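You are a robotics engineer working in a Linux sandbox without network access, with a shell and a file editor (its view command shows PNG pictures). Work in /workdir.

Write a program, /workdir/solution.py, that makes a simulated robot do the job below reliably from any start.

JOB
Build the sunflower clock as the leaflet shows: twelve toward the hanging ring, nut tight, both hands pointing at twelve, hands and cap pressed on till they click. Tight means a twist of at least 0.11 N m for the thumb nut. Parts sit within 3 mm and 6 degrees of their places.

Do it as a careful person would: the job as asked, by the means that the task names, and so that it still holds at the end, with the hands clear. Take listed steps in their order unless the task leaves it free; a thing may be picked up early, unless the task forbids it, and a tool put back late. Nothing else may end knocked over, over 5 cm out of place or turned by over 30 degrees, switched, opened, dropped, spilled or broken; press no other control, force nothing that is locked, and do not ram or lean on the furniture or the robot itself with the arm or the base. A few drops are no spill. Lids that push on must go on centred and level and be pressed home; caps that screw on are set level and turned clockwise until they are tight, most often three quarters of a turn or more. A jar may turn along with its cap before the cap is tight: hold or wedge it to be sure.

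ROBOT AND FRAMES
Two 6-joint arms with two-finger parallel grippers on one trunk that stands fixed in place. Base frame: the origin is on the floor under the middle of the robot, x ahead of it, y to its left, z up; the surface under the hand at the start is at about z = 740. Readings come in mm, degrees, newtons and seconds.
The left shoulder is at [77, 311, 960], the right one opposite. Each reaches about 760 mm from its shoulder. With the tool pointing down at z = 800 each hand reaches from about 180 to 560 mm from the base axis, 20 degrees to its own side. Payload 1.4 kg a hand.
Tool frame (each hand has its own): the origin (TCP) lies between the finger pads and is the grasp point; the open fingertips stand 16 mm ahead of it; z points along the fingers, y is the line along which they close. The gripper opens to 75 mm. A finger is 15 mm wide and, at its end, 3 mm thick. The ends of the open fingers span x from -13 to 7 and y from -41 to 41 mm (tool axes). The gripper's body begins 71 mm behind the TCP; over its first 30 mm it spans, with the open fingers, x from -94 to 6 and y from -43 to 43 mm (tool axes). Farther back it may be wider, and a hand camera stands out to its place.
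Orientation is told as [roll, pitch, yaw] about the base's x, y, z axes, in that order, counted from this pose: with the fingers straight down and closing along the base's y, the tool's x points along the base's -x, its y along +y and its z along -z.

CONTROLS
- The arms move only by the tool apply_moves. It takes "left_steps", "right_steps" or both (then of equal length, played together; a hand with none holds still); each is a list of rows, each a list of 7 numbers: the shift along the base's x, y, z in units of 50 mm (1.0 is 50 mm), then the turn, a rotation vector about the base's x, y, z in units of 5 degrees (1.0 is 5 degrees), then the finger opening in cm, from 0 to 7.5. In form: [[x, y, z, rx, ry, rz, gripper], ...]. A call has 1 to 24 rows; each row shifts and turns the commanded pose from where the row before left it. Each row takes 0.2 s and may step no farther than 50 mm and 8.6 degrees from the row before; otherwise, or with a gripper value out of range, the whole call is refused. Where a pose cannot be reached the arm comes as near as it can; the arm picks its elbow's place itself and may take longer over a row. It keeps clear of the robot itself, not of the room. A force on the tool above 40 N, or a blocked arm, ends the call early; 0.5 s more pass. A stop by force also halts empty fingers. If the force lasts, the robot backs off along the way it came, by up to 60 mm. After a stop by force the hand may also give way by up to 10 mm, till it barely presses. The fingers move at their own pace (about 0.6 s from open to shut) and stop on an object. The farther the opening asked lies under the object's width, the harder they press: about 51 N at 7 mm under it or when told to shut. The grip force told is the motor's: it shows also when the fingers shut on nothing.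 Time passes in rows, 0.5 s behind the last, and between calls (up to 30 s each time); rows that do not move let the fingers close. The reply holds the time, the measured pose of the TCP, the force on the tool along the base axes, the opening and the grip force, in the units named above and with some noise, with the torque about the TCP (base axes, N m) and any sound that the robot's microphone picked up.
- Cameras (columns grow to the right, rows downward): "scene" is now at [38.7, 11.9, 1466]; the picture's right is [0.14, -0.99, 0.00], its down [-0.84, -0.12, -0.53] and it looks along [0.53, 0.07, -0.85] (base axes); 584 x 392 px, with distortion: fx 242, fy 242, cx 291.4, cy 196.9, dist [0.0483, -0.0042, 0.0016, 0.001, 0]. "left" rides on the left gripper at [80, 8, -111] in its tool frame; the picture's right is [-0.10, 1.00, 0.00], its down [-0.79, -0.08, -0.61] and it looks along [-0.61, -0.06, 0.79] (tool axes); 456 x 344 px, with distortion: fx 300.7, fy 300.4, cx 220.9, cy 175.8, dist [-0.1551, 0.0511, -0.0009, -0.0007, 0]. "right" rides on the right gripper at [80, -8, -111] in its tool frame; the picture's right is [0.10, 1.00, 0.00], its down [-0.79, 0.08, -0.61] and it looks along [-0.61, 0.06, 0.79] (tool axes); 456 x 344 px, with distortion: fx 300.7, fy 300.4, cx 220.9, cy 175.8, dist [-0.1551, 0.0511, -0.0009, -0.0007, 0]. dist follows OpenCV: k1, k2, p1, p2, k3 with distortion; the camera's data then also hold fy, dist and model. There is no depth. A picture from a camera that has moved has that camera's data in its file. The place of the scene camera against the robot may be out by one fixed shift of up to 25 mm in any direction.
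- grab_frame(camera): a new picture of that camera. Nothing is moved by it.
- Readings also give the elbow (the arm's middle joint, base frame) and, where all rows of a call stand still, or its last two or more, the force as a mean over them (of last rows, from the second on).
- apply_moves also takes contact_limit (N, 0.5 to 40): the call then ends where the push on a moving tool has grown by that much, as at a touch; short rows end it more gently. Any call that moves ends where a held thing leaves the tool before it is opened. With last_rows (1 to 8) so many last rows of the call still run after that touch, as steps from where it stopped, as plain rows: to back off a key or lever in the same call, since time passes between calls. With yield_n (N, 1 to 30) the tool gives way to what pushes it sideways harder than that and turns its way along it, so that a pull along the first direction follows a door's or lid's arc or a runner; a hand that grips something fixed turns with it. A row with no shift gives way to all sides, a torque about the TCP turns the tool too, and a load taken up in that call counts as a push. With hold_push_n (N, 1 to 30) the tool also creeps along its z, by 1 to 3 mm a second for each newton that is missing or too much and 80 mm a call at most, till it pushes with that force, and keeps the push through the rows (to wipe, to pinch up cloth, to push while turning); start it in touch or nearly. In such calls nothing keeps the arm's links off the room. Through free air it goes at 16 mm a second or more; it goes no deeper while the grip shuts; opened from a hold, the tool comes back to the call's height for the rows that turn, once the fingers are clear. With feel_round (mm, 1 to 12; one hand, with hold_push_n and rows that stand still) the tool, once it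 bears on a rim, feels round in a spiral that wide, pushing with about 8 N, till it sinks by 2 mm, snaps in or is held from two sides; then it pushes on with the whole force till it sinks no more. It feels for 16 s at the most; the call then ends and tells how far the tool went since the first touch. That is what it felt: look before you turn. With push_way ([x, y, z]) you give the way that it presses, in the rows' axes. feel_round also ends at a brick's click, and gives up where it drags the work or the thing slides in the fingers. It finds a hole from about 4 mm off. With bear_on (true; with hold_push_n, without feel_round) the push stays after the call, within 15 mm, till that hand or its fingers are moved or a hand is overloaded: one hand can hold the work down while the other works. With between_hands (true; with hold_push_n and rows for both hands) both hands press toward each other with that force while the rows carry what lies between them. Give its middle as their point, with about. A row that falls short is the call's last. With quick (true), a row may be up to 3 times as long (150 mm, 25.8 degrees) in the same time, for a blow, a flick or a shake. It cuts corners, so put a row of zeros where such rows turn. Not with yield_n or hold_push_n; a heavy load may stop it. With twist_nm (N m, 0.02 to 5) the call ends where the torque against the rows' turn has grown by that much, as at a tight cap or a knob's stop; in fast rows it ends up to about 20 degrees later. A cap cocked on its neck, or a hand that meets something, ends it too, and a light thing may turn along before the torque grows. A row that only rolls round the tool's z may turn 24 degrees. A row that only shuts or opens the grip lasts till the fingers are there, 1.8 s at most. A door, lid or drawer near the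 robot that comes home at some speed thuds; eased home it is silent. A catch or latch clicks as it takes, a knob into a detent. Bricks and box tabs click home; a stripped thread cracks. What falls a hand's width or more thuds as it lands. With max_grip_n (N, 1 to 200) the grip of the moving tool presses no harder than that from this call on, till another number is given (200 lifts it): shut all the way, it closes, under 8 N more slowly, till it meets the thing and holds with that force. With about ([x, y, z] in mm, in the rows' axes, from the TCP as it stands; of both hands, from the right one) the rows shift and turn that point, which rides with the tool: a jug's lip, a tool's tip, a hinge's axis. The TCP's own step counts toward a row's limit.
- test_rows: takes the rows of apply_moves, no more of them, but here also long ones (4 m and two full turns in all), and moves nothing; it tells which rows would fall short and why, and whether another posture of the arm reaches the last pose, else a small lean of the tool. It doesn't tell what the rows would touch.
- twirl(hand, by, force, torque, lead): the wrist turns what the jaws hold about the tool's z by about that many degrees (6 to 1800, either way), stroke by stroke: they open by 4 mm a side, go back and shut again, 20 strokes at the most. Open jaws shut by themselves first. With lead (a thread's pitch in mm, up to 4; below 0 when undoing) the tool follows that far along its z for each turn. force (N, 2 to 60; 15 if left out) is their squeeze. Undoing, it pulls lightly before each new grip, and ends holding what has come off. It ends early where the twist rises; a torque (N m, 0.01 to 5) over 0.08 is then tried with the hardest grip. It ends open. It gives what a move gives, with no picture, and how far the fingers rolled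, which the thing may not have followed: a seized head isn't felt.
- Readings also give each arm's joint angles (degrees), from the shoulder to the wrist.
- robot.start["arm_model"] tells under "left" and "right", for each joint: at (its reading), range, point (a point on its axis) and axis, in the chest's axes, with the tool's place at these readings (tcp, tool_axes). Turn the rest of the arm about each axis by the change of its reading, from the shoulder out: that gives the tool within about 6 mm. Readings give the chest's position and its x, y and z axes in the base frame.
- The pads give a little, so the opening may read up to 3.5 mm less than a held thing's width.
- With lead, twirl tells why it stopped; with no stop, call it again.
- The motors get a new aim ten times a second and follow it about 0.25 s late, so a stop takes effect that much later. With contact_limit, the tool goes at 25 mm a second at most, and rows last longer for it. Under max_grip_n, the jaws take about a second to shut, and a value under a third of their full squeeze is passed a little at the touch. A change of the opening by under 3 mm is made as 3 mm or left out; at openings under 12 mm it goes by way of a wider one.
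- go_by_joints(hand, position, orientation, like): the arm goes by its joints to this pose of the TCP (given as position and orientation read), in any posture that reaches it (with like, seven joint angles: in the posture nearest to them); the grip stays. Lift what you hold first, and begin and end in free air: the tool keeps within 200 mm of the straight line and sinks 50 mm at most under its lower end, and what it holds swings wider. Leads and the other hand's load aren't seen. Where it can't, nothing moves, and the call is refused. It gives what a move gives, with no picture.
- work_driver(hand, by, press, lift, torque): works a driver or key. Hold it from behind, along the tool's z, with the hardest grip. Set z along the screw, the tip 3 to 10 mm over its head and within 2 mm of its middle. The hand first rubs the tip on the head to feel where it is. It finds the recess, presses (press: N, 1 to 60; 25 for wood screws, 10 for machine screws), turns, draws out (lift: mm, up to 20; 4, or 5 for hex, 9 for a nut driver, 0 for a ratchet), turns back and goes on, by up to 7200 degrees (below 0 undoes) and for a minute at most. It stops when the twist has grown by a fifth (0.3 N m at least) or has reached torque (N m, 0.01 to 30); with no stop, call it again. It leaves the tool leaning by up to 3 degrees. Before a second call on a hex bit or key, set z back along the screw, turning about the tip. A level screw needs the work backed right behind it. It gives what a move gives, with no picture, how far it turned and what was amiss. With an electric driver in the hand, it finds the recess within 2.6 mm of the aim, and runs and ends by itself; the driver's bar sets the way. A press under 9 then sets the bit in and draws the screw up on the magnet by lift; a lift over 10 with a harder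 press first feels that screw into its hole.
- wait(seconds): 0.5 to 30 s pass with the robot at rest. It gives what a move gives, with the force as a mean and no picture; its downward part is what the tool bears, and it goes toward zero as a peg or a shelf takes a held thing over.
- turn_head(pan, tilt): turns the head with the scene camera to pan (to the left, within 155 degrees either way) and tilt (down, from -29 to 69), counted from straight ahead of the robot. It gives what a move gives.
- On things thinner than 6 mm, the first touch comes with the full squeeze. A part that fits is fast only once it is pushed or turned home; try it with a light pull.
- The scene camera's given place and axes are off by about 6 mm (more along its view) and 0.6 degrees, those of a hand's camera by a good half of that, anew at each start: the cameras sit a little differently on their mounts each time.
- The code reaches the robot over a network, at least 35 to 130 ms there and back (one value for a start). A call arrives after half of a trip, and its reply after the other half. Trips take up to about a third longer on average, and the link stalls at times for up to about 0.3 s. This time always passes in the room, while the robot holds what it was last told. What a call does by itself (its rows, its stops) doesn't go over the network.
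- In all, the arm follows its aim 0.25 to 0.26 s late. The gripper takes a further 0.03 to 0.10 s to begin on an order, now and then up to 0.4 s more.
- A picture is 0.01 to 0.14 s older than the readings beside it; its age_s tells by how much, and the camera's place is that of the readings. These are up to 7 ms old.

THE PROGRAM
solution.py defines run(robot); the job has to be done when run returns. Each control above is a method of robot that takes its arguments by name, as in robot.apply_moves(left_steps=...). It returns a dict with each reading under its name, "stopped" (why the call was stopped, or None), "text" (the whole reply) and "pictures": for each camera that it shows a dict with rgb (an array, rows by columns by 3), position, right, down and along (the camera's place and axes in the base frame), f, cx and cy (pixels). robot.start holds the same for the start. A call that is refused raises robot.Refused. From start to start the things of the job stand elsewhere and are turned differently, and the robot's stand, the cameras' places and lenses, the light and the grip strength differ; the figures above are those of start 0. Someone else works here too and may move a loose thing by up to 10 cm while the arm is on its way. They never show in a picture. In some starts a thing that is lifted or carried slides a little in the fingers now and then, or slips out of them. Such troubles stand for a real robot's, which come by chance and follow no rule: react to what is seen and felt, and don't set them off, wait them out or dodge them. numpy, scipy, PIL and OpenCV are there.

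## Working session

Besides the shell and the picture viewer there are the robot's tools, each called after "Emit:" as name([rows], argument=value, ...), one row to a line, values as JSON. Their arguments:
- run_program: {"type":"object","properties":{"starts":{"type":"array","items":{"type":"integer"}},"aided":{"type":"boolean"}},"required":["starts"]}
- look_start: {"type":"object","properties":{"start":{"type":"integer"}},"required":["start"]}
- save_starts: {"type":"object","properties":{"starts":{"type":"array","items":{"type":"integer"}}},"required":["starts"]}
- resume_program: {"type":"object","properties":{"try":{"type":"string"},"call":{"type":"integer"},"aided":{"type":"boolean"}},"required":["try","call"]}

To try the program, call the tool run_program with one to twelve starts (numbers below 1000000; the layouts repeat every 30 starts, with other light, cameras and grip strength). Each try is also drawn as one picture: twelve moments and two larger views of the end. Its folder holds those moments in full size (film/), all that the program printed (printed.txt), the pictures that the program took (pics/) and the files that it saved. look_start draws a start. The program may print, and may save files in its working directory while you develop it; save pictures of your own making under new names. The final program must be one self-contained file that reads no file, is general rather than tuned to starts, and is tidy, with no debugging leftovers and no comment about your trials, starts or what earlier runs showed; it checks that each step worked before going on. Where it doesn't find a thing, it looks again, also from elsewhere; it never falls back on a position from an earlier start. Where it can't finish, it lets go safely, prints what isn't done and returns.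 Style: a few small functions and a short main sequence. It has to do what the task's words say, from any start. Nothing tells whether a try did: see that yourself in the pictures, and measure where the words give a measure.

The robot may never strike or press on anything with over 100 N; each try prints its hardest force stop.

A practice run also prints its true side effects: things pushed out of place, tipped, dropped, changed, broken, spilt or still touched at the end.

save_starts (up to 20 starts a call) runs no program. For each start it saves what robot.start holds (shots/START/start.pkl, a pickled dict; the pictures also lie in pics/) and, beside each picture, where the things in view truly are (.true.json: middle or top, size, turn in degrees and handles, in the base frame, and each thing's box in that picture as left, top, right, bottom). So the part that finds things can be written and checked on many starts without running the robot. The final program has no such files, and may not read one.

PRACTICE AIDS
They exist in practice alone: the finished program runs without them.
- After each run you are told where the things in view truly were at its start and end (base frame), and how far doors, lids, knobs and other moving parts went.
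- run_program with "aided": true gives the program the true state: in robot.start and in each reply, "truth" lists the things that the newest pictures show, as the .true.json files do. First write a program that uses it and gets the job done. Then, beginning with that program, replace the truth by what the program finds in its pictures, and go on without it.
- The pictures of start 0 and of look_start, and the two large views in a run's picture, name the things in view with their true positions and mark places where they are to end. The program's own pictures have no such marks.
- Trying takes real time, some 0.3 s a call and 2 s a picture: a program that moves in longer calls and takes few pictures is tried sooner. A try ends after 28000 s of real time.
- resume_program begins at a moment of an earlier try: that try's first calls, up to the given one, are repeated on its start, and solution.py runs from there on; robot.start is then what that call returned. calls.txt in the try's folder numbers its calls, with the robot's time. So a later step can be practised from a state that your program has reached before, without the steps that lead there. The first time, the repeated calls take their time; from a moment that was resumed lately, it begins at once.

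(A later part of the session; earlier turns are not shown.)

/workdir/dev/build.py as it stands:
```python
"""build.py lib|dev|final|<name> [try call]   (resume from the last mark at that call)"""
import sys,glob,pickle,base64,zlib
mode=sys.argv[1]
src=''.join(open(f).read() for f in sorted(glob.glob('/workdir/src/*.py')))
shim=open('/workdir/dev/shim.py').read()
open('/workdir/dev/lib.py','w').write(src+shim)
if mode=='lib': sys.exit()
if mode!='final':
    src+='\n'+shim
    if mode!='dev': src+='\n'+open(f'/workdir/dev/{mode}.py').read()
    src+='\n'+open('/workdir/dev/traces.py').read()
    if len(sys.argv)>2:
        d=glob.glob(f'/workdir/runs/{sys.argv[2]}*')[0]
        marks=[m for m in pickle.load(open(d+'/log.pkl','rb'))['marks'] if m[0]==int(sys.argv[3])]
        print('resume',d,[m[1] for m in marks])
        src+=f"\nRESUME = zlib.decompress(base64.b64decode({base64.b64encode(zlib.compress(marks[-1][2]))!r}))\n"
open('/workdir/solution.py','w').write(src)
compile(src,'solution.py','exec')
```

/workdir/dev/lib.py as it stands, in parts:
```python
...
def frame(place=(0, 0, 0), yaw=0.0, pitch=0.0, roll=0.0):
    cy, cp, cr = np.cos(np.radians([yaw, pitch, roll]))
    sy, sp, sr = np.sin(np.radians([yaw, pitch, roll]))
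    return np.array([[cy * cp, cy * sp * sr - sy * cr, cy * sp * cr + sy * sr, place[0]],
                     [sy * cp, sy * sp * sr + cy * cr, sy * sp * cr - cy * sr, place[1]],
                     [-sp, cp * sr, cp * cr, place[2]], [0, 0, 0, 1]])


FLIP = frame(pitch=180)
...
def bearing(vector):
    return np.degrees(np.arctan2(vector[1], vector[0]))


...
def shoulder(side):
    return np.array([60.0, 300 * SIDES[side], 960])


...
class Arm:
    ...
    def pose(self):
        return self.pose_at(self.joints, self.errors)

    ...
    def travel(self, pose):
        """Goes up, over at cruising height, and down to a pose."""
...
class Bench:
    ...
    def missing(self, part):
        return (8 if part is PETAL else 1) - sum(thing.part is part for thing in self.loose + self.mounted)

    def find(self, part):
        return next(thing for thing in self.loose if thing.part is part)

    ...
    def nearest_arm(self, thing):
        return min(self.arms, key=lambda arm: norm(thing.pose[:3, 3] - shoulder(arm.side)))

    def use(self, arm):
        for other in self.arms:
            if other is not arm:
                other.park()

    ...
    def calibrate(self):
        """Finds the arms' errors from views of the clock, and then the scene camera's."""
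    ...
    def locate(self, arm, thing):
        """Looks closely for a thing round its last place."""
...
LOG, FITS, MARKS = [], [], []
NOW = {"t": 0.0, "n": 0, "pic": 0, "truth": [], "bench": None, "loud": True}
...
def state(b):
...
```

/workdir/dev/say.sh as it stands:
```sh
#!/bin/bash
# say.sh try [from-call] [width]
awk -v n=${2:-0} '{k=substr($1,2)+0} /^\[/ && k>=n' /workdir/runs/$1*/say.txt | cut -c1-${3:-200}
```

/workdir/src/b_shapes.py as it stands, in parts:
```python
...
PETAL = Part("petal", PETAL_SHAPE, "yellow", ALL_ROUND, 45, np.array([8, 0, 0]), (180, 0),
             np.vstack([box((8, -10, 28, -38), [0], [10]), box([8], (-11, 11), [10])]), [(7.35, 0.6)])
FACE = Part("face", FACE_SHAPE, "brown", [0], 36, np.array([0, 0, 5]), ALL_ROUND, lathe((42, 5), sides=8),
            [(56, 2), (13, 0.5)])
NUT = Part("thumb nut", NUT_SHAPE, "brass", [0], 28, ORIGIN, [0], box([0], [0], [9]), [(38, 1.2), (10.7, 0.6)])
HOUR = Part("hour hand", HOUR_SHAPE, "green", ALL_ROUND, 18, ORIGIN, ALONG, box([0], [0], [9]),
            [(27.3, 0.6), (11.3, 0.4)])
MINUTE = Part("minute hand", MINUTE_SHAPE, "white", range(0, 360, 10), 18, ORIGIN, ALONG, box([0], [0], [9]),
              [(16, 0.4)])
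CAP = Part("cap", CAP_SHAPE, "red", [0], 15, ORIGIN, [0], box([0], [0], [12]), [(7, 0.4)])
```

```bash
cd /workdir/dev; ./say.sh 023 300 250 | head -24; ./say.sh 024 440 250 | head -60
```

```text
[316 330s]    NUT ([452.0, 28.0, 814.0], -146.0, 0) clock ([465.0, 28.0, 794.0], -87.0, 0) face ([452.0, 28.0, 791.0], -86.0, 1) tip [ 0.2 -0.4 37.7] lag [-0.1  3.3  0.1 -2.5  1.1 -0.7] q [-35.2  46.9  72.9  44.9  -2.1  -3.6]
[316 330s] now -6.44
[317 334s]    swept -6.44 -100 F [ 6.5 -3.9  1.9] T [-0.09, 0.1, 0.08] lag [-0.3 -1.6  1.4 -1.1 -0.2 -1.8] w 25.9
[318 334s]    NUT ([453.0, 28.0, 814.0], 121.0, 0) clock ([465.0, 29.0, 794.0], -87.0, 0) face ([453.0, 28.0, 791.0], -86.0, 1) tip [ 0.1 -0.  37.4] lag [-0.2 -1.4  1.  -1.  -0.3 -1.6] q [-38.4  49.6  67.5  61.3  -6.3 -93. ]
[320 336s]    NUT ([453.0, 28.0, 814.0], 121.0, 0) clock ([465.0, 29.0, 794.0], -87.0, 0) face ([453.0, 28.0, 791.0], -86.0, 1) tip [ 0.4 -1.7 37. ] lag [-0.1 -1.4  0.9 -0.8 -0.3 -1.1] q [-38.6  49.6  67.6  61.1  -6.3 -93.6]
[322 343s]    swept -100 100 F [ 8.1 -5.5 -1.2] T [-0.01, 0.11, -0.05] lag [ 0.5 -2.3  0.9 -0.3  0.8  0.9] w 40.0
[323 343s]    NUT ([453.0, 28.0, 814.0], 121.0, 0) clock ([465.0, 29.0, 794.0], -87.0, 0) face ([453.0, 28.0, 791.0], -86.0, 1) tip [-1.7 -1.9 36.3] lag [ 0.4 -2.1  0.5 -0.2  0.8  0.8] q [-31.4  49.9  67.3  61.7   4.4  98.9]
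[324 344s]      edge [ 1.55  1.98 -1.26] 0.0 z 35.58 sh 0.92 lag [ 0.2  0.9 -0.2 -0.4  0.9  0.4] F [-3.8  2.5  1.4]
[325 345s]      edge [1.96 0.82 0.  ] 0.0 z 35.39 sh 0.92 lag [ 0.1  0.9  0.  -0.7  1.   0.4] F [-1.3  1.9  0.5]
[326 346s]      edge [1.59 0.21 0.  ] 0.0 z 35.2 sh 0.92 lag [ 0.   0.9  0.  -1.   0.9  0.4] F [-5.3  4.5  0.8]
[327 347s]      edge [ 1.14 -0.5   0.  ] 0.0 z 34.98 sh 0.92 lag [-0.   0.9  0.  -0.4  0.9  0.3] F [-2.9  0.7  1.4]
[328 348s]      edge [-2.28  1.09  0.  ] 0.0 z 34.78 sh 0.92 lag [ 0.   0.8  0.   0.4 -0.5  0.4] F [-5.1  3.8 -0.6]
[330 349s]    NUT ([452.0, 29.0, 814.0], 121.0, 0) clock ([464.0, 29.0, 794.0], -87.0, 0) face ([452.0, 29.0, 791.0], -86.0, 1) tip [ 1.5  2.6 34.9] lag [-0.1  1.  -0.3  0.8 -0.5  0.2] q [-31.6  49.9  67.8  61.6   5.8  99.5]
[331 353s]    swept 100 0 F [-9.3  4.8  1. ] T [0.07, -0.12, 0.08] lag [-0.1  1.1 -0.7  1.4 -0.5 -1.4] w 27.0
[332 353s]    NUT ([452.0, 29.0, 814.0], 21.0, 0) clock ([464.0, 29.0, 794.0], -87.0, 0) face ([452.0, 29.0, 791.0], -86.0, 1) tip [ 2.3 -1.7 34.4] lag [-0.   1.2 -0.9  1.4 -0.5 -1.3] q [-35.   57.7  53.5  61.8  -1.1   3.1]
[333 357s]    swept 0 -100 F [ 7.  -4.5 -0.3] T [-0.01, 0.11, 0.1] lag [-0.2 -1.8  1.  -0.5 -0.  -1. ] w 27.0
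[334 357s]    NUT ([452.0, 29.0, 813.0], -80.0, 0) clock ([464.0, 29.0, 794.0], -87.0, 0) face ([452.0, 29.0, 791.0], -86.0, 1) tip [-1.9 -1.8 34.1] lag [-0.2 -1.6  0.7 -0.4 -0.  -1.1] q [-38.6  49.2  68.9  60.3  -6.6 -93.6]
[336 358s]    NUT ([452.0, 29.0, 813.0], -80.0, 0) clock ([464.0, 29.0, 794.0], -87.0, 0) face ([452.0, 29.0, 791.0], -86.0, 1) tip [-1.8 -2.  34.2] lag [-0.2 -1.6  0.7 -0.4 -0.1 -0.8] q [-38.7  49.2  68.9  60.3  -6.6 -93.8]
[338 365s]    swept -100 100 F [ 8.3 -5.5 -1.1] T [-0.02, 0.03, -0.07] lag [ 0.4 -2.4  0.9 -0.4  0.7  1.2] w 40.0
[339 365s]    NUT ([452.0, 29.0, 813.0], -80.0, 0) clock ([464.0, 29.0, 794.0], -87.0, 0) face ([452.0, 29.0, 791.0], -86.0, 1) tip [-2.5 -0.4 34.7] lag [ 0.4 -2.2  0.7 -0.4  0.7  1.1] q [-31.4  49.8  67.8  61.4   4.5  98.6]
[340 366s]      edge [ 2.46  0.54 -1.2 ] 0.0 z 35.36 sh 0.89 lag [ 0.1  0.9  0.1 -0.8  0.8  0.6] F [-4.1  4.1  1.1]
[341 367s]      edge [1.8  0.57 0.  ] 0.0 z 34.67 sh 0.89 lag [ 0.1  0.8 -0.  -1.   0.7  0.6] F [-6.8  4.  -0.6]
[342 368s]      edge [ 1.2  -0.09  0.  ] 0.0 z 34.83 sh 0.89 lag [-0.   0.9  0.  -1.   0.7  0.5] F [-4.9  3.2  1.1]
[344 369s]    NUT ([452.0, 28.0, 813.0], -80.0, 0) clock ([464.0, 29.0, 794.0], -87.0, 0) face ([452.0, 29.0, 791.0], -86.0, 1) tip [ 1.4  2.  34.8] lag [-0.1  1.  -0.2 -1.1  0.7  0.6] q [-31.6  49.9  67.9  61.2   5.7  99.1]
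[440 508s] grip 25.0
[441 510s]    swept 100 50 F [-8.5  4.2  0.2] T [0.22, 0.07, 0.11] lag [ 0.1 -0.3  1.6 -1.6 -0.3 -1.6] w 27.0
[442 510s]    NUT ([454.0, 28.0, 807.0], -79.0, 0) clock ([466.0, 29.0, 794.0], -87.0, 0) face ([453.0, 28.0, 791.0], -86.0, 1) tip [-0.9 -0.1 33.2] lag [ 0.  -0.1  1.4 -1.5 -0.2 -1.3] q [-31.9  57.5  54.3  64.7   2.3  50.3]
[443 513s]    swept 50 0 F [-10.4   6.7   0.1] T [0.13, -0.15, 0.09] lag [ 0.1  0.2  1.1 -0.9 -0.9 -1.5] w 27.0
[444 513s]    NUT ([454.0, 28.0, 807.0], -129.0, 0) clock ([466.0, 29.0, 794.0], -87.0, 0) face ([453.0, 28.0, 791.0], -86.0, 1) tip [-1.   0.3 33.2] lag [ 0.1  0.3  1.  -0.9 -0.9 -1.4] q [-34.8  59.4  50.6  64.3  -0.7   3.1]
[445 515s]    swept 0 -50 F [ 6.7 -6.   0.1] T [0.1, -0.07, 0.08] lag [-0.2 -2.4  2.1 -1.7 -0.6 -1. ] w 27.0
[446 515s]    NUT ([454.0, 28.0, 807.0], -179.0, 0) clock ([466.0, 29.0, 794.0], -87.0, 0) face ([453.0, 28.0, 791.0], -86.0, 1) tip [-0.2  1.  33. ] lag [-0.2 -2.2  1.8 -1.6 -0.6 -1. ] q [-37.3  55.8  57.1  62.2  -4.7 -44.5]
[447 518s]    swept -50 -100 F [ 7.8 -4.6  0.3] T [-0.11, 0.0, 0.05] lag [-0.3 -2.6  2.3 -1.8 -0.3 -1.3] w 27.0
[448 518s]    NUT ([454.0, 28.0, 807.0], 131.0, 0) clock ([466.0, 29.0, 794.0], -87.0, 0) face ([453.0, 28.0, 791.0], -86.0, 1) tip [ 0.8  0.6 32.7] lag [-0.3 -2.4  1.9 -1.6 -0.3 -1.2] q [-38.2  50.9  66.2  62.1  -6.3 -93.5]
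[451 526s]    swept -100 100 F [ 8.1 -5.4 -0.7] T [-0.04, 0.03, -0.06] lag [ 0.3 -3.6  3.5 -1.9  0.6  1.2] w 40.0
[452 526s]    NUT ([454.0, 28.0, 807.0], 131.0, 0) clock ([466.0, 29.0, 794.0], -87.0, 0) face ([454.0, 28.0, 791.0], -86.0, 1) tip [ 2.3 -1.9 33.2] lag [ 0.3 -3.4  3.1 -1.7  0.6  1.1] q [-31.2  51.6  64.7  62.7   4.6  98.6]
[453 527s] grip 25.1
[454 530s]    swept 100 50 F [-8.3  4.2 -0.6] T [0.18, 0.03, 0.07] lag [ 0.  -0.6  2.3 -1.8 -0.4 -1.6] w 26.6
[455 530s]    NUT ([455.0, 29.0, 806.0], 83.0, 0) clock ([468.0, 29.0, 794.0], -89.0, 0) face ([455.0, 29.0, 791.0], -88.0, 1) tip [-0.4 -0.  33.1] lag [-0.  -0.5  2.1 -1.7 -0.4 -1.4] q [-31.9  57.9  53.5  65.    2.5  50.4]
[456 532s]    swept 50 0 F [-9.3  5.1  0.1] T [0.14, -0.04, 0.08] lag [-0.1  0.   1.4 -1.  -0.8 -1.6] w 26.6
[457 532s]    NUT ([455.0, 29.0, 806.0], 33.0, 0) clock ([468.0, 29.0, 794.0], -89.0, 0) face ([455.0, 29.0, 791.0], -88.0, 1) tip [-0.7  0.1 33.1] lag [-0.   0.1  1.2 -1.  -0.8 -1.5] q [-34.7  60.   49.6  64.8  -0.8   3.2]
[458 535s]    swept 0 -50 F [ 6.2 -5.7  0.9] T [0.04, -0.21, 0.09] lag [-0.2 -2.7  2.7 -2.1 -0.7 -1.6] w 26.6
[459 535s]    NUT ([455.0, 29.0, 806.0], -16.0, 0) clock ([468.0, 29.0, 794.0], -89.0, 0) face ([455.0, 29.0, 791.0], -88.0, 1) tip [-0.1  0.6 32.8] lag [-0.2 -2.6  2.4 -2.  -0.6 -1.5] q [-37.2  56.6  55.7  62.9  -4.6 -44. ]
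[460 537s]    swept -50 -100 F [ 7.7 -4.8  0.9] T [-0.17, -0.08, 0.07] lag [-0.4 -2.6  2.3 -1.7 -0.1 -1.6] w 26.6
[461 537s]    NUT ([455.0, 29.0, 806.0], -65.0, 0) clock ([468.0, 29.0, 794.0], -89.0, 0) face ([455.0, 29.0, 791.0], -88.0, 1) tip [ 0.4  0.5 32.6] lag [-0.3 -2.4  1.9 -1.6 -0.2 -1.5] q [-38.   51.2  65.6  62.3  -6.5 -93.2]
[464 545s]    swept -100 100 F [ 8.7 -5.6 -0.3] T [-0.02, 0.1, -0.04] lag [ 0.4 -3.5  3.4 -2.2  0.5  1.1] w 39.6
[465 545s]    NUT ([456.0, 28.0, 806.0], -66.0, 0) clock ([468.0, 29.0, 794.0], -89.0, 0) face ([456.0, 29.0, 791.0], -88.0, 1) tip [ 0.2 -1.3 33.9] lag [ 0.4 -3.4  3.2 -2.1  0.5  1.1] q [-31.1  51.9  64.1  63.3   4.7  98.6]
[466 546s] grip 24.9
[467 549s]    swept 100 50 F [-8.7  3.9 -0.8] T [0.19, 0.05, 0.1] lag [ 0.1 -0.3  1.8 -1.6 -0.4 -1.7] w 26.3
[468 549s]    NUT ([456.0, 28.0, 806.0], -116.0, 0) clock ([469.0, 29.0, 794.0], -89.0, 0) face ([456.0, 28.0, 791.0], -88.0, 1) tip [-0.1 -0.2 33.7] lag [ 0.1 -0.3  1.8 -1.7 -0.4 -1.5] q [-31.8  58.3  52.5  65.6   2.5  50.4]
[469 551s]    swept 50 0 F [-10.5   5.7   1. ] T [0.14, -0.15, 0.07] lag [ 0.   0.   1.5 -1.1 -0.9 -1.4] w 26.3
[470 551s]    NUT ([456.0, 28.0, 805.0], -167.0, 0) clock ([469.0, 29.0, 794.0], -89.0, 0) face ([456.0, 28.0, 791.0], -88.0, 1) tip [-0.4  0.1 33.6] lag [ 0.1  0.2  1.3 -1.  -0.9 -1.3] q [-34.7  60.3  48.8  65.1  -0.7   3. ]
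[471 554s]    swept 0 -50 F [ 3.7 -2.7  0. ] T [0.0, -0.2, 0.06] lag [-0.3 -2.2  2.  -1.5 -0.3 -1.4] w 26.3
[472 554s]    NUT ([456.0, 28.0, 805.0], 143.0, 0) clock ([469.0, 29.0, 794.0], -89.0, 0) face ([456.0, 28.0, 791.0], -88.0, 1) tip [-0.1  0.4 33.3] lag [-0.3 -2.1  1.7 -1.5 -0.3 -1.3] q [-37.1  56.4  55.9  62.7  -5.  -44.2]
[473 556s]    swept -50 -100 F [ 7.9 -6.6  0.7] T [0.06, 0.13, 0.11] lag [-0.4 -2.5  2.2 -1.7 -0.  -1.1] w 26.3
[474 556s]    NUT ([456.0, 28.0, 805.0], 93.0, 0) clock ([469.0, 29.0, 794.0], -89.0, 0) face ([456.0, 29.0, 791.0], -88.0, 1) tip [ 0.3  0.4 33.2] lag [-0.4 -2.2  1.7 -1.5 -0.  -1. ] q [-37.9  51.2  65.4  62.5  -6.6 -93.7]
[477 564s]    swept -100 100 F [ 7.8 -4.6 -0.8] T [-0.05, 0.05, -0.04] lag [ 0.3 -3.6  3.6 -1.9  0.5  1.2] w 40.3
[478 564s]    NUT ([456.0, 28.0, 805.0], 92.0, 0) clock ([469.0, 29.0, 794.0], -89.0, 0) face ([456.0, 29.0, 791.0], -88.0, 1) tip [ 3.  -1.7 34. ] lag [ 0.2 -3.3  3.2 -1.8  0.5  1.1] q [-30.9  52.1  63.6  63.2   4.7  98.6]
[479 565s] grip 24.9
[480 568s]    swept 100 50 F [-6.9  2.9  0.3] T [0.1, 0.01, 0.24] lag [-0.2  0.2  1.  -0.6 -0.6 -2.4] w 27.0
[481 568s]    NUT ([461.0, 32.0, 805.0], 47.0, 0) clock ([473.0, 30.0, 794.0], -97.0, 0) face ([460.0, 32.0, 791.0], -97.0, 1) tip [ 0.3  0.2 33.3] lag [-0.3  0.3  0.9 -0.6 -0.6 -2.1] q [-31.4  57.8  53.5  64.5   2.7  51.1]
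[482 570s]    swept 50 0 F [-10.8   6.7  -0.9] T [0.03, -0.08, 0.3] lag [-0.5  0.5  0.7  0.  -1.  -2.6] w 26.3
[483 570s]    NUT ([462.0, 35.0, 805.0], 15.0, 0) clock ([472.0, 28.0, 794.0], -127.0, 0) face ([461.0, 36.0, 791.0], -127.0, 1) tip [ 1.9 -1.6 33.7] lag [-0.5  0.5  0.7 -0.1 -1.  -2.5] q [-33.7  60.4  48.5  64.7  -0.6   4.2]
[484 573s]    >> apply_moves stopped in row 8 (left hand): the held thing left the tool; the commanded pose is now the measured one
[484 573s] Traceback (most recent call last):
```

```bash
cd /workdir/runs; ls 024*/ 030*/; cat 024*/printed.txt | tail -20; ./../dev/say.sh 030 630 220 | tail -60
```

```text
024_start0/:
calls.txt
film
film.png
log.pkl
pics
printed.txt
say.txt
solution.py

030_start0/:
calls.txt
film
film.png
log.pkl
pics
printed.txt
say.txt
solution.py
^^^^
  File "solution.py", line 1394, in sweep
    arm.follow([arm.joints_at(tool_at(bench, arm, y, h)) for y, h in zip(np.linspace(a, b, n + 1)[1:], np.linspace(z, z2, n + 1)[1:])], learn=False)
    ~~~~~~~~~~^^^^^^^^^^^^^^^^^^^^^^^^^^^^^^^^^^^^^^^^^^^^^^^^^^^^^^^^^^^^^^^^^^^^^^^^^^^^^^^^^^^^^^^^^^^^^^^^^^^^^^^^^^^^^^^^^^^^^^^^^^^^^^^^^^^^^^
  File "solution.py", line 580, in follow
    self.play(aims, rest)
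    ~~~~~~~~~^^^^^^^^^^^^
  File "solution.py", line 569, in play
    raise Missed(f"the {self.side} arm was stopped: {reply['stopped']}")
<run_path>.Missed: the left arm was stopped: stopped in row 8 (left hand): the held thing left the tool; the commanded pose is now the measured one

calls 484 sim 572.8 real 234 cpu 5
[630 717s]   clock [484.4  30.4 777.8 -29.5] d [ 7.9  0.2 14.5  0.  -1.7 -0.4] tilt 0.26 share 0.13 true [485.0, 18.0, 794.0] -165.0 tilt 0
[630 717s]   -> ([-0.4  0.1  0.7  1.5  0.2  0.8] 0.99)
[630 717s] fetch  cap[430.7 360.1 748.7   0.3] [484.7  30.3 836.8 -29.5]
[636 730s]   located cap[434.7 359.1 747.9   0.4] tilt 0.05 true [434.0, 357.0, 755.0] 126.0 tilt 0
[636 730s]   -> set L tool[430.7 358.  765.   15.4] lean 22 to[484.7  30.3 836.8 -29.5]
[636 730s] lift  cap[434.7 359.1 747.9  15.4] L [ 430.7  358.   765.  -164.6]
[638 731s]   sight cap[434.2 358.5 747.6  15.5] 1.0
[639 732s]      edge [  2.    -1.   -17.54] 0.0 z -18.44 sh 1.0 lag [ 0.   0.9 -0.  -0.8 -1.   0.6] F [-2.8  0.4  2.3]
[640 733s]      edge [-0.   -0.   -9.41] 0.0 z -23.02 sh 1.0 lag [ 0.   1.6  0.  -1.3 -1.   0.6] F [-3.8  0.6  5.9]
[641 735s]   picked at [1.6 0.7 2.2] w 13.3 F [-3.4  1.   4.7]
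[642 735s]   hold [ 3.3 -0.  19.2] d [ 1.6  0.6 -2.   0.3  0.1 -0.7] share 1.0 at [435.6 360.2 746.7  14.8] tilt 0.39 true [434.0, 359.0, 755.0] 124.0 tilt 0
[643 736s] approach  L [ 0.  0. 59. -0.]
[646 741s]   hold [ 3.2 -0.1 19.3] d [ 0.1 -0.  -0.1  0.   0.  -0. ] share 1.0 at [480.9  26.  869.4 -30.3] tilt 1.65 true [476.0, 26.0, 877.0] 79.0 tilt 2
[646 741s]   clock [484.1  29.8 773.7 -29.2] d [ 0.  -0.7 -4.2 -0.3 -0.2  0.3] tilt 0.38 share 0.97 true [485.0, 18.0, 794.0] -165.0 tilt 0
[646 741s]   errors [ 0.2 -0.2  0.4  1.4  0.8 -2.7  0.7  0.8  0.1] clock [484.5  30.  773.5 -29.3] tilt 0.27
[646 741s]   located clock back[484.5  30.  773.5 -29.3] tilt 0.27 true [485.0, 18.0, 794.0] -165.0 tilt 0
[648 742s]    T ([479.0, 33.0, 858.0], 80.0, 1) face ([482.0, 30.0, 791.0], -165.0, 1) est [-1.2  1.4 77.   0.  -0.5 -0.2] lag [ 0.3  1.4  0.9 -1.1  0.8  0.6] F [ 0.1 -0.6  2.6]
[649 744s]      edge [ 0.3  -1.88 -6.6 ] 0.0 z 73.57 sh 0.99 lag [ 0.1  1.7 -0.  -0.7 -0.9  0.6] F [-1.9  0.9  2.2]
[651 745s]      edge [-2.64 -0.54 -4.61] 0.0 z 66.99 sh 0.97 lag [ 0.1  1.5  0.1  0.8 -1.1  0.5] F [-0.5 -0.3  2.1]
[653 746s]      edge [-0.74 -0.54  0.  ] 0.0 z 66.07 sh 1.0 lag [-0.   1.4  0.1  0.6 -0.9  0.5] F [-4.1  0.9  0.9]
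[655 747s]      edge [1.69 0.38 0.  ] 0.0 z 65.79 sh 0.99 lag [-0.   1.4  0.  -0.9  0.7  0.5] F [-3.   1.6  2.2]
[657 748s]      edge [2.18 0.56 0.  ] 0.0 z 65.62 sh 0.99 lag [ 0.1  1.3  0.1 -1.   0.6  0.5] F [-1.4  1.2  1.5]
[659 749s]      edge [ 0.27 -0.51  0.  ] 0.0 z 65.7 sh 1.0 lag [-0.   1.3  0.1 -0.9 -0.6  0.5] F [-3.3  1.4  2.8]
[661 750s]      edge [-0.85 -0.43  0.  ] 0.0 z 65.59 sh 0.99 lag [-0.   1.3  0.   0.9 -0.8  0.5] F [-2.1  0.9  1.4]
[663 752s]      edge [-0.39  0.15  0.  ] 0.0 z 65.59 sh 0.99 lag [-0.   1.3  0.1  1.  -0.8  0.5] F [0.4 1.2 2.1]
[665 753s]      edge [-0.13  0.23 -2.  ] 0.0 z 64.1 sh 0.99 lag [ 0.   1.4  0.  -0.7 -0.8  0.5] F [-6.8  3.4  0.4]
[667 754s]      edge [-0.03 -0.11 -2.  ] 0.0 z 64.0 sh 1.0 lag [ 0.   1.6  0.  -0.8 -0.8  0.5] F [-4.8  3.4  2.5]
[669 755s]      edge [-0.08 -0.03 -2.  ] 0.0 z 63.9 sh 1.0 lag [ 0.   1.8  0.  -0.8 -0.8  0.5] F [-4.4  3.7  3.5]
[671 756s]      edge [-0.27  0.08 -2.  ] 0.0 z 62.68 sh 1.0 lag [ 0.   1.9 -0.  -0.4 -0.8  0.5] F [-0.8  0.   2.5]
[672 756s]   lower -> True
[673 756s]    T ([481.0, 30.0, 843.0], 80.0, 1) face ([482.0, 30.0, 791.0], -165.0, 1) est [ 2.1 -0.1 62.7 -0.4 -0.2 -0.4] lag [ 0.   2.  -0.1 -0.4 -0.7  0.6] F [-0.8  0.   2.5]
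[674 757s] push 3 False
[675 757s]    T ([481.0, 30.0, 841.0], 80.0, 1) face ([482.0, 30.0, 791.0], -165.0, 1) est [ 1.7 -0.4 60.4 -0.3 -0.2 -0.3] lag [ 0.   1.9  0.8  1.5  0.  -0. ] F [ 0.5 -1.1  3. ]
[676 759s] push 6 False
[677 759s]    T ([481.0, 30.0, 840.0], 80.0, 1) face ([482.0, 30.0, 791.0], -165.0, 1) est [ 1.9 -0.4 59.9 -0.4 -0.3 -0.3] lag [ 0.1  3.3  2.4  2.1  0.1 -0.1] F [ 2.6 -1.8 11.4]
[678 760s] push 9 False
[679 760s]    T ([481.0, 30.0, 840.0], 80.0, 1) face ([482.0, 30.0, 791.0], -165.0, 1) est [ 2.  -0.4 59.8 -0.4 -0.4 -0.3] lag [ 0.1  4.4  3.   2.6  0.2 -0.2] F [-0.3  0.4 12.1]
[680 761s] push 12 False
[681 761s]    T ([481.0, 30.0, 840.0], 80.0, 1) face ([482.0, 30.0, 791.0], -165.0, 1) est [ 2.2 -0.4 59.7 -0.4 -0.4 -0.3] lag [ 0.1  5.5  3.7  3.   0.3 -0.3] F [-0.4 -0.4 16.2]
[682 762s]    >> apply_moves heard: snap
[682 762s] push 15 True
[683 762s]    T ([481.0, 30.0, 839.0], 80.0, 1) face ([482.0, 30.0, 791.0], -165.0, 1) est [ 2.2 -0.4 58.8 -0.4 -0.6 -0.3] lag [ 0.1  6.5  3.9  4.   0.4 -0.3] F [ 2.  -1.2 19.7]
[684 764s] mount  L [ 0.  0. 59. -0.]
[687 767s]   clock [484.8  29.1 775.6 -29.4] d [ 3.4  0.   6.8 -0.1 -0.7  0. ] tilt 0.3 share 0.99 true [485.0, 18.0, 794.0] -165.0 tilt 0
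[687 767s]   -> ([ 1.1 -0.3 -0.5  0.2  0.1 -0.5] 0.75)
```

```bash
cd /workdir/dev; ./say.sh 021 0 220 | head -150
```

```text
[5 6s]   mount [-2.3  0.4  8.5  0.   0.1  0.3] 0.8
[7 10s]   clock [539.2 109.3 780.9   2.3] d [ -1.9 -12.4   5.8  -1.4  -0.6   1.7] tilt 1.49 share 0.85 true [546.0, 107.0, 794.0] -90.0 tilt 0
[7 10s]   errors [-0.  -0.1  0.   1.1  1.  -0.4  0.  -0.1 -1.3] clock [537.8 115.1 773.2   2.1] tilt 0.04
[9 13s]   clock [534.6 106.7 773.6   2.1] d [-3.5 -8.2  0.4 -0.7 -0.6 -0. ] tilt 0.92 share 0.88 true [546.0, 107.0, 794.0] -90.0 tilt 0
[9 13s]   errors [ 0.  -0.   0.1  1.1  0.4 -3.5  0.1  0.1 -0.6] clock [533.6 101.1 772.9  -1. ] tilt 0.34
[11 16s]   clock [534.6 104.5 774.5  -1. ] d [ 0.9  3.3  1.6  0.2 -0.3  0. ] tilt 0.29 share 0.92 true [546.0, 107.0, 794.0] -90.0 tilt 0
[11 16s]   errors [-0.   0.1  0.2  1.1  0.6 -3.   0.1  0.  -0.8] clock [534.7 105.4 773.8  -0.4] tilt 0.15
[13 19s]   clock [534.2 108.  772.6  -0.5] d [-0.5  2.5 -1.2  0.3 -0.1 -0.1] tilt 0.3 share 0.9 true [546.0, 107.0, 794.0] -90.0 tilt 0
[13 19s]   errors [-0.  -0.1  0.3  1.3  0.6 -2.7  0.1  0.  -0.3] clock [534.1 108.3 772.8  -0.3] tilt 0.15
[14 19s]   mount [ 4.8 -1.9 -1.1  0.2  0.   0.1] 0.85
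[17 26s]   clock [565.9 142.4 836.2  -3.1] d [31.6 34.3 63.3  5.2 -9.2 -2.3] tilt 10.69 share 0.92 true [546.0, 107.0, 794.0] -90.0 tilt 0
[17 26s]   errors [ 0.1  0.4  0.3  9.8  2.5  1.9 -0.4  0.4  0.4] clock [534.4 105.8 772.9  -0.2] tilt 0.08
[19 30s]   clock [536.5 109.  775.4   0. ] d [2.  3.2 2.5 0.7 0.1 0.3] tilt 0.72 share 0.94 true [546.0, 107.0, 794.0] -90.0 tilt 0
[19 30s]   errors [ 0.2  0.8  0.2  9.6  2.1  1.9 -1.1 -0.1  0.3] clock [536.3 108.1 773.7   0. ] tilt 0.34
[21 33s]   clock [533.5 111.5 772.5  -0. ] d [-2.8  3.4 -1.1 -0.2 -0.3 -0.1] tilt 0.3 share 0.93 true [546.0, 107.0, 794.0] -90.0 tilt 0
[21 33s]   errors [-0.1  0.8  0.4  9.6  2.3  2.5 -0.7 -0.6  1. ] clock [535.1 110.4 772.5   0.3] tilt 0.17
[23 36s]   clock [533.4 111.1 776.7   0.2] d [-1.7  0.7  4.1 -0.1 -0.2 -0.1] tilt 0.35 share 0.95 true [546.0, 107.0, 794.0] -90.0 tilt 0
[23 36s]   errors [-0.3  0.8  0.4  9.6  2.6  2.8 -0.3 -0.9  0.2] clock [534.1 110.4 775.    0.3] tilt 0.18
[27 42s] survey [ -6.9 -11.2   0. ] tray [538.5 109.6 749.    0.5] clock [534.1 110.4 775.    0.6] face[ 611.7 -129.5  751.6    0.1] petal[414.3 -92.  748.3 107.3] petal[ 458.  -313.4  744.8  -59.5] petal[348.9 316.1 744
[27 42s] centre_clock 
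[27 42s] fetch  petal[414.3 -92.  748.3 107.3] [471.8 -68.2 773.  -66.9]
[30 52s]   located petal[410.7 -91.7 747.2 108.3] tilt 0.13 true [409.0, -93.0, 754.0] 107.0 tilt 0
[30 52s]   -> move R tool[408.5 -84.9 764.  108.3] lean 10 to[ 280.  -130.4  740.   -60. ]
[30 52s] lift  petal[410.7 -91.7 747.2 108.3] R [408.5 -84.9 764.  -71.7]
[32 54s]   sight petal[410.1 -91.9 746.2 108.4] 0.99
[33 55s]      edge [ -0.8    1.38 -18.96] 0.0 z -24.55 sh 0.99 lag [-0.1  1.  -0.1 -0.8  1.   0.6] F [-1.5 -0.2  1.9]
[34 56s]      edge [1.47 1.79 0.  ] 0.0 z -24.92 sh 0.99 lag [ 0.1  1.  -0.  -1.1  0.8  0.6] F [-2.  -1.2  2. ]
[35 57s]      edge [1.43 0.65 0.  ] 0.0 z -24.79 sh 0.99 lag [-0.   0.9  0.1 -0.8 -0.4  0.6] F [-1.9 -1.2  1.8]
[36 58s]      edge [-1.65 -0.81  0.  ] 0.0 z -24.95 sh 0.99 lag [-0.   0.9 -0.   0.7  0.5  0.6] F [-3.1 -2.4  1. ]
[37 59s]      edge [ 0.   -0.   -5.17] 0.0 z -26.77 sh 0.99 lag [-0.1  1.5 -0.  -1.1  0.7  0.6] F [-3.1 -3.3  4.6]
[38 61s]   picked at [ 9.4 -1.7  0.1] w 43.7 F [-3.8 -3.   3.9]
[39 61s]   hold [ 9.8  0.2 15.1] d [ 1.6 -1.5  0.2  0.1 -0.4 -0.6] share 0.97 at [411.5 -90.9 745.7 107.9] tilt 0.37 true [411.0, -92.0, 754.0] 107.0 tilt 0
[40 62s] set_down R [ 280.  -130.4  740.   -60. ]
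[45 75s] shift_clock  [438.5  10.  773.    0.6]
[48 84s]   clock [537.  107.5 772.6   0.6] d [ 2.9 -3.  -2.4 -0.2 -0.4  0. ] tilt 0.45 share 0.94 true [546.0, 107.0, 794.0] -90.0 tilt 0
[48 84s]   errors [ 0.3 -0.1  0.4  1.4  0.7 -2.5  0.4  0.9  0.1] clock [537.1 107.9 772.6   0.5] tilt 0.26
[48 84s]   located clock back[537.1 107.9 772.6   0.5] tilt 0.26 true [546.0, 107.0, 794.0] -90.0 tilt 0
[48 84s]   -> set L tool[532.8 108.  800.7   0.6] lean 22 to[438.5  10.  773.    0.6]
[50 86s]   clock [536.2 107.5 772.7   0.5] d [-0.8 -0.5  0.1  0.1  0.1 -0.1] tilt 0.16 share 0.91 true [546.0, 107.0, 794.0] -90.0 tilt 0
[50 86s]   sight clock back[536.2 107.5 772.7   0.5] 0.91
[51 87s]      edge [ -2.23   0.81 -21.57] 0.0 z 13.43 sh 0.91 lag [ 0.   1.  -0.  -1.   1.   0.7] F [-3.7  1.5  0.1]
[52 88s]      edge [ 1.61 -0.94  0.  ] 0.0 z 13.77 sh 0.91 lag [ 0.   1.  -0.  -0.9 -0.6  0.6] F [-3.2  1.   1. ]
[53 89s]      edge [-0.    0.   -1.52] 0.0 z 13.85 sh 0.91 lag [ 0.   1.2  0.  -0.7 -0.6  0.6] F [-1.6  0.5  2.3]
[54 90s]   picked at [ 2.1 -1.2 14.1] w 15.5 F [ 1.7 -1.6  2.5]
[58 96s]   clock [456.8  23.5 775.2   3.5] d [ 0.2  0.1  0.9 -1.3  2.5  0.2] tilt 0.57 share 0.92 true [467.0, 26.0, 794.0] -87.0 tilt 0
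[58 96s] set_petal 
[58 96s] fetch  petal[ 277.3 -132.4  738.   -59.8] [494.1 -52.9 776.  -64. ]
[62 108s]   located petal[ 280.3 -130.3  739.3  -59.4] tilt 0.15 true [279.0, -131.0, 745.0] -60.0 tilt 0
[62 108s]   -> set R tool[ 284.7 -137.9  756.2  120.6] lean 10 to[494.1 -52.9 776.  -64. ]
[62 108s] lift  petal[ 280.3 -130.3  739.3  -59.4] R [ 284.7 -137.9  756.2  -59.4]
[64 109s]   sight petal[ 279.4 -131.3  738.7  -59.4] 1.0
[65 110s]      edge [ -3.57   0.17 -18.59] 0.0 z -32.03 sh 1.0 lag [-0.   0.2 -0.3 -0.7  1.  -0.7] F [-2.2 -1.8  1.4]
[66 111s]      edge [2.58 3.95 0.  ] 0.0 z -32.18 sh 1.0 lag [ 0.1  0.2 -0.  -0.7  0.8 -0.7] F [-1.3 -2.3  0.9]
[67 112s]      edge [ 0.   -0.   -5.38] 0.0 z -33.77 sh 1.0 lag [-0.1  1.4 -0.  -1.1  0.7 -0.5] F [-3.5 -2.8  7.2]
[68 114s]   picked at [ 6.1  5.4 -0. ] w 43.7 F [-3.1 -2.7  6.6]
[69 114s]   hold [-5.3  0.4 18.1] d [-1.5  5.1  0.   0.2  0.1  1.3] share 1.0 at [ 283.2 -128.8  738.1  -58.1] tilt 0.17 true [282.0, -128.0, 745.0] -59.0 tilt 0
[70 115s] approach  R [ 32.5 -78.5   0.  -67.5]
[72 120s]   hold [-5.2  0.4 17.9] d [ 0.1 -0.   0.1  0.   0.1 -0. ] share 0.83 at [494.8 -52.5 809.7 -64.1] tilt 0.9 true [489.0, -53.0, 818.0] -65.0 tilt 0
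[72 120s]   clock [459.8  26.  770.7   3.6] d [ 3.1  2.3 -4.5  1.   0.5  0.1] tilt 0.63 share 0.85 true [467.0, 26.0, 794.0] -87.0 tilt 0
[72 120s]   errors [-0.2  0.7  0.5  9.7  2.4  2.7 -0.5 -0.7  0.7] clock [459.9  26.1 771.2   3.5] tilt 0.5
[72 120s]   located clock back[459.9  26.1 771.2   3.5] tilt 0.5 true [467.0, 26.0, 794.0] -87.0 tilt 0
[73 121s] insert  R [ 32.5 -78.5   0.  -67.5] ((7.35 0.60)) [-37.   0.   0.]
[74 121s]   hold [-5.2  0.4 18. ] d [ 0.   0.  -0.  -0.   0.1 -0.1] share 0.84 at [497.2 -50.3 786.6 -64. ] tilt 0.54 true [493.0, -51.0, 795.0] -65.0 tilt 0
[75 123s]      edge [-1.24  0.45 -5.88] 0.0 z 5.36 sh 0.9 lag [-0.1  1.1  0.  -0.6  1.   0.6] F [-6.5 -3.3  0.5]
[77 124s]      edge [1.44 2.35 0.  ] 0.0 z 5.2 sh 0.9 lag [-0.1  1.1  0.2 -1.   1.3  0.6] F [-4.  -3.1  1.9]
[79 125s]      edge [1.43 2.34 0.  ] 0.0 z 5.43 sh 0.9 lag [-0.1  1.1  0.2 -1.4  1.1  0.6] F [-5.5 -3.2  0.1]
[81 126s]      edge [1.9  0.78 0.  ] 0.0 z 5.1 sh 0.91 lag [-0.2  0.9  0.4 -1.2 -0.4  0.6] F [-1.7 -0.4  0.7]
[83 127s]      edge [-1.08 -1.31  0.  ] 0.0 z 5.34 sh 0.9 lag [-0.2  1.   0.2  0.7 -0.7  0.6] F [-3.5 -1.9  0.7]
[85 128s]      edge [-1.06 -1.24  0.  ] 0.0 z 4.53 sh 0.92 lag [-0.2  0.9  0.2  0.5 -0.6  0.6] F [-5.3 -1.7  0.9]
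[87 130s]      edge [0.94 0.91 0.  ] 0.0 z 4.93 sh 0.9 lag [-0.2  1.   0.1 -0.5  0.7  0.6] F [-3.9 -2.1  1.2]
[89 131s]      edge [ 0.9   0.93 -2.  ] 0.0 z 4.48 sh 0.89 lag [-0.1  1.2  0.3 -0.8  0.9  0.6] F [-3.  -2.7  1.1]
[91 132s]      edge [ 0.56  0.72 -2.  ] 0.0 z 1.41 sh 0.89 lag [-0.2  1.1  0.2 -0.8  1.   0.6] F [-4.2 -3.2  1.3]
[92 132s]   lower -> True
[93 133s] mount  R [ 32.5 -78.5   0.  -67.5]
[96 136s]   clock [459.6  26.2 775.4   3.9] d [ 0.8 -0.9  4.2 -0.1 -0.   0.3] tilt 0.54 share 0.86 true [467.0, 26.0, 794.0] -87.0 tilt 0
[96 136s]   -> ([ 0.5 -0.7  0.2 -0.2  0.1 -0.3] 0.98)
[96 136s] set_petal 
[96 136s] fetch  petal[ 458.  -313.4  744.8  -59.5] [ 432.6  -54.4  775.  -108.6]
[99 147s]   located petal[ 448.4 -311.4  745.2  -59.6] tilt 0.49 true [447.0, -310.0, 754.0] -60.0 tilt 0
[99 147s]   -> move R tool[ 452.2 -317.7  762.   -59.6] lean 10 to[ 280.  -145.4  740.   -60. ]
[99 147s] lift  petal[ 448.4 -311.4  745.2  -59.6] R [ 452.2 -317.7  762.   120.4]
[101 149s]   sight petal[ 447.6 -307.5  745.5  -59.2] 0.99
[102 150s]      edge [  1.53   4.58 -12.73] 0.0 z -23.87 sh 0.99 lag [ 0.1  0.8 -0.4 -1.   1.1 -0.5] F [-3.9 -0.3  2.1]
[103 151s]      edge [5.7  1.62 0.  ] 0.0 z -23.88 sh 0.99 lag [ 0.   0.7  0.1 -1.2  0.8 -0.6] F [-3.7  0.   2.4]
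[104 152s]      edge [ 0.29 -0.8   0.  ] 0.0 z -23.83 sh 0.99 lag [ 0.   0.7  0.  -0.6 -0.6 -0.6] F [-2.2  0.1  1.2]
[105 153s]      edge [-2.51  0.17  0.  ] 0.0 z -24.04 sh 0.99 lag [ 0.   0.7  0.   0.5 -0.6 -0.6] F [-3.4 -0.1  1. ]
[106 154s]      edge [ 0.    0.   -6.83] 0.0 z -28.1 sh 0.99 lag [-0.1  1.3 -0.1 -1.  -0.5 -0.6] F [-2.6  0.8  4.3]
[107 156s]   picked at [ 7.5 -0.6 -0.9] w 43.7 F [-3.1 -1.   2.7]
[108 156s]   hold [ 9.  -0.1 15.3] d [ 0.5 -0.6  0.3 -0.1  0.4  0.4] share 1.0 at [ 448.  -307.9  744.5  -58.7] tilt 1.04 true [448.0, -310.0, 754.0] -60.0 tilt 0
[109 157s] set_down R [ 280.  -145.4  740.   -60. ]
[116 173s]   located petal[ 280.1 -146.7  739.5  -59.6] tilt 0.11 true [279.0, -148.0, 745.0] -60.0 tilt 0
[116 173s]   -> set R tool[ 284.6 -154.3  756.3  120.4] lean 10 to[ 432.6  -54.4  775.  -108.6]
[116 173s] lift  petal[ 280.1 -146.7  739.5  -59.6] R [ 284.6 -154.3  756.3  -59.6]
[118 175s]   sight petal[ 279.6 -148.1  739.3  -59.3] 1.0
[119 176s]      edge [ -1.01   0.45 -18.01] 0.0 z -30.24 sh 1.0 lag [-0.   0.9 -0.3 -0.5  0.8  0.7] F [-1.1 -1.4  1.4]
[120 177s]      edge [0.78 0.84 0.  ] 0.0 z -30.91 sh 1.0 lag [ 0.   0.7 -0.  -0.6  0.8  0.7] F [-1.8 -1.4  2.3]
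[121 178s]      edge [ 0.    0.   -6.02] 0.0 z -33.32 sh 1.0 lag [ 0.   1.8 -0.1 -1.3  0.8  0.7] F [-2.9 -2.1  7.8]
[122 179s]   picked at [ 7.1  4.4 -0.1] w 43.7 F [-3.1 -3.   6.2]
[123 179s]   hold [-7.   0.2 18.2] d [-2.2  4.2  0.1  0.2 -0.   0.9] share 1.0 at [ 282.3 -145.3  738.4  -58.4] tilt 0.15 true [282.0, -145.0, 745.0] -59.0 tilt 0
[124 181s] approach  R [ -32.5  -78.5    0.  -112.5]
[126 185s]   hold [-7.   0.2 18.2] d [ 0.1 -0.   0.  -0.1  0.3 -0. ] share 0.92 at [ 434.3  -54.5  806.2 -108.5] tilt 0.89 true [432.0, -53.0, 814.0] -109.0 tilt 1
[126 185s]   clock [456.5  24.1 770.6   3.7] d [-3.3 -1.8 -4.7 -0.3 -0.1 -0.2] tilt 0.28 share 0.92 true [467.0, 26.0, 794.0] -87.0 tilt 0
[126 185s]   errors [-0.2  0.8  0.5  9.5  2.4  2.7 -0.6 -0.8  1.1] clock [456.4  24.3 771.2   3.8] tilt 0.21
[126 185s]   located clock back[456.4  24.3 771.2   3.8] tilt 0.21 true [467.0, 26.0, 794.0] -87.0 tilt 0
[127 186s] insert  R [ -32.5  -78.5    0.  -112.5] ((7.35 0.60)) [-37.   0.   0.]
[128 186s]   hold [-7.   0.3 18.2] d [ 0. -0. -0. -0.  0.  0.] share 0.96 at [ 428.7  -55.9  786.8 -108.5] tilt 0.36 true [428.0, -57.0, 794.0] -109.0 tilt 0
[129 187s]      edge [-1.33  1.95 -4.93] 0.0 z 5.62 sh 0.91 lag [-0.   0.9  0.1 -0.9  1.1 -0.7] F [-3.3 -4.2  1.4]
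[131 188s]      edge [1.3  3.56 0.  ] 0.0 z 5.73 sh 0.89 lag [-0.1  0.8  0.4 -1.4  1.2 -0.7] F [-3.4 -2.4  1.1]
[133 190s]      edge [1.92 1.77 0.  ] 0.0 z 6.23 sh 0.88 lag [-0.1  0.8  0.4 -1.1  0.9 -0.6] F [-2.3 -1.3  1.2]
[135 191s]      edge [-0.26 -1.46  0.  ] 0.0 z 5.9 sh 0.87 lag [-0.   0.8  0.3  0.3 -0.6 -0.6] F [-2.6 -2.1  0.9]
[137 192s]      edge [ 0.07 -1.32  0.  ] 0.0 z 5.86 sh 0.88 lag [-0.1  0.8  0.4  0.4 -0.8 -0.6] F [-1.7 -1.5  1.4]
[139 193s]      edge [ 0.34 -0.6   0.  ] 0.0 z 5.76 sh 0.87 lag [-0.1  0.8  0.4  0.4 -1.  -0.6] F [-2.1 -1.3  0.9]
[141 194s]      edge [ 0.35 -0.5   0.  ] 0.0 z 5.59 sh 0.87 lag [-0.2  0.8  0.4  0.4 -0.9 -0.6] F [-1.9 -0.2  1.5]
[143 195s]      edge [-0.    0.09 -2.  ] 0.0 z 5.22 sh 0.87 lag [-0.2  1.   0.3 -0.8 -0.5 -0.6] F [-0.8 -1.8  2.3]
[145 196s]      edge [-0.58  0.8  -2.  ] 0.0 z 5.05 sh 0.87 lag [-0.2  1.3  0.3 -0.9  0.8 -0.5] F [-2.5 -1.9  2.8]
[147 198s]      edge [-0.57  0.75 -2.  ] 0.0 z 4.83 sh 0.85 lag [-0.1  1.5  0.3 -0.9  0.9 -0.4] F [-1.7 -0.2  1.9]
[149 199s]      edge [-0.56  0.31 -2.  ] 0.0 z 1.33 sh 0.87 lag [-0.   1.3  0.3 -0.7  0.8 -0.5] F [-0.9 -1.8  2.1]
[150 199s]   lower -> True
[151 200s] mount  R [ -32.5  -78.5    0.  -112.5]
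[154 203s]   clock [455.5  26.5 774.9   4.1] d [ 1.3 -0.6  3.4 -0.1 -0.3  0. ] tilt 0.26 share 0.91 true [467.0, 26.0, 794.0] -87.0 tilt 0
[154 203s]   -> ([ 0.2 -0.6  0.   0.   0.1 -0.4] 1.00)
[154 203s] set_face 
[154 203s] fetch  face[ 611.7 -129.5  751.6    0.1] [455.6  26.5 784.9   4.1]
[156 207s]   located face[ 612.8 -134.5  745.9    0.1] tilt 0.49 true [608.0, -134.0, 758.0] -90.0 tilt 0
[156 207s]   -> set R tool[ 606.3 -138.2  767.6   30.2] lean 34 to[455.6  26.5 784.9   4.1]
[156 207s] lift  face[ 612.8 -134.5  745.9    0.1] R [ 606.3 -138.2  767.6 -149.8]
[158 209s]   sight face[ 610.9 -134.2  744.2    0.3] 0.99
[159 210s]      edge [ -3.75  -1.38 -24.65] 0.0 z -18.36 sh 0.99 lag [-0.2  1.2  0.1 -1.2 -0.3  0.7] F [-2.1  0.2  1.1]
[160 211s]      edge [ 2.05 -0.44  0.  ] 0.0 z -17.8 sh 0.99 lag [-0.1  1.2 -0.  -1.2 -0.7  0.7] F [-2.8 -1.9  2.1]
[161 212s]      edge [ 0.69 -1.43  0.  ] 0.0 z -17.23 sh 0.99 lag [-0.1  1.2  0.1 -0.9 -0.4  0.7] F [-0.5 -1.8  2. ]
[162 213s]      edge [-1.66 -0.63 -0.21] 0.0 z -17.31 sh 0.99 lag [-0.1  1.2  0.1  0.7 -0.3  0.7] F [1.1 0.5 1.1]
[163 214s]      edge [-1.45 -1.04 -0.13] 0.0 z -18.09 sh 0.99 lag [ 0.   1.2 -0.1  0.8 -0.6  0.7] F [-2.3 -1.1  1.3]
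[164 215s]      edge [ 0.   -0.   -7.35] 0.0 z -19.76 sh 0.99 lag [ 0.   1.9 -0.1 -1.3 -0.5  0.7] F [-4.6 -1.4  4.4]
[165 216s]   picked at [-0.2 -0.1  9. ] w 34.4 F [-5.1 -2.5  4.2]
[166 216s]   hold [ 5.9  0.3 23.4] d [ 0.3  0.3 -1.1 -0.3  0.1  0.4] share 0.97 at [ 610.4 -134.3  744.2    0.7] tilt 0.33 true [609.0, -136.0, 758.0] -90.0 tilt 0
[167 217s] approach  R [ 0.  0. 10.  0.] -130
[169 220s]   hold [ 5.9  0.3 23.6] d [ 0.1  0.1 -0.2 -0.  -0.   0.1] share 0.93 at [525.1 -82.4 861.2   4.6] tilt 0.36 true [523.0, -84.0, 869.0] -87.0 tilt 1
[169 220s]   clock [456.3  25.5 773.8   4. ] d [ 0.7 -1.1 -1.1 -0.5 -0.3 -0.1] tilt 0.33 share 0.95 true [467.0, 26.0, 794.0] -87.0 tilt 0
[169 220s]   errors [-0.2  0.7  0.5  9.5  2.4  2.6 -0.6 -0.8  1. ] clock [456.2  25.7 773.7   3.9] tilt 0.24
[169 220s]   located clock back[456.2  25.7 773.7   3.9] tilt 0.24 true [467.0, 26.0, 794.0] -87.0 tilt 0
[171 224s]      edge [  0.69   3.76 -11.63] 0.0 z 74.13 sh 0.95 lag [ 0.   1.1 -0.2 -1.6  0.8 -0.8] F [-2.7 -2.9 -0.9]
[172 225s]      edge [ 2.39  3.51 -1.45] 0.0 z 75.38 sh 0.95 lag [ 0.   1.2 -0.  -1.2  1.  -0.7] F [-0.9 -1.6  2.4]
[173 226s]      edge [-1.56 -0.79 -2.7 ] 0.0 z 68.85 sh 0.95 lag [-0.   0.9 -0.  -0.   1.  -0.5] F [-4.  -4.2 -0.2]
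[174 227s]      edge [1.98 1.65 0.  ] 0.0 z 69.06 sh 0.95 lag [ 0.   0.9  0.  -1.5 -0.3 -0.5] F [-0.9 -1.9  0.3]
[175 228s]      edge [1.29 2.53 0.  ] 0.0 z 69.74 sh 0.95 lag [-0.   0.9 -0.  -1.5  0.8 -0.6] F [-1.6 -3.3 -0.2]
[176 229s]      edge [ -0.04   0.48 -14.07] 0.0 z 55.8 sh 0.95 lag [ 0.   0.8 -0.2 -1.3  0.8 -0.5] F [-3.7 -3.  -0.2]
[177 230s]      edge [  0.58   0.32 -20.13] 0.0 z 36.5 sh 0.95 lag [-0.   0.8 -0.1 -1.7 -0.4 -0.5] F [-2.9 -2.   0.2]
[178 231s]      edge [ 1.9   2.45 -0.82] 0.0 z 37.8 sh 0.95 lag [ 0.   1.  -0.1 -1.5  0.6 -0.6] F [-2.4 -2.4  0.3]
[179 232s]      edge [-0.83 -0.61 -2.12] 0.0 z 37.28 sh 0.95 lag [-0.   1.2  0.   0.4  0.6 -0.4] F [-1.3 -2.6  0. ]
[179 232s] insert  R [ 0.  0. 10.  0.] ((13 0.50))
```

```bash
cd /workdir/dev; cat > e11.py <<'EOF'
def main(bench):
    print("begin", time.strftime("%H:%M:%S"), os.getpid(), os.cpu_count())
    bench.calibrate()
    print("end", time.strftime("%H:%M:%S"))
    for part in (FACE, PETAL, HOUR, MINUTE, CAP, NUT):
        if bench.missing(part): print("missing", part.name, bench.missing(part))
    cap = bench.find(CAP)
    arm = bench.nearest_arm(cap)
    bench.use(arm)
    for back, height, pitch in ((20, 825, -10), (0, 790, -10), (60, 825, 20)):
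        place = cap.pose[:3, 3]
        arm.travel(frame((*place[:2], height), bearing(place - shoulder(arm.side))) @ frame((-back, 0, 0), pitch=pitch) @ FLIP)
        MARKS.append((NOW["n"], "x", state(bench)))
        try:
            bench.locate(arm, cap)
        except Missed:
            pass
EOF
python build.py e11
```

```text
(no output)
```

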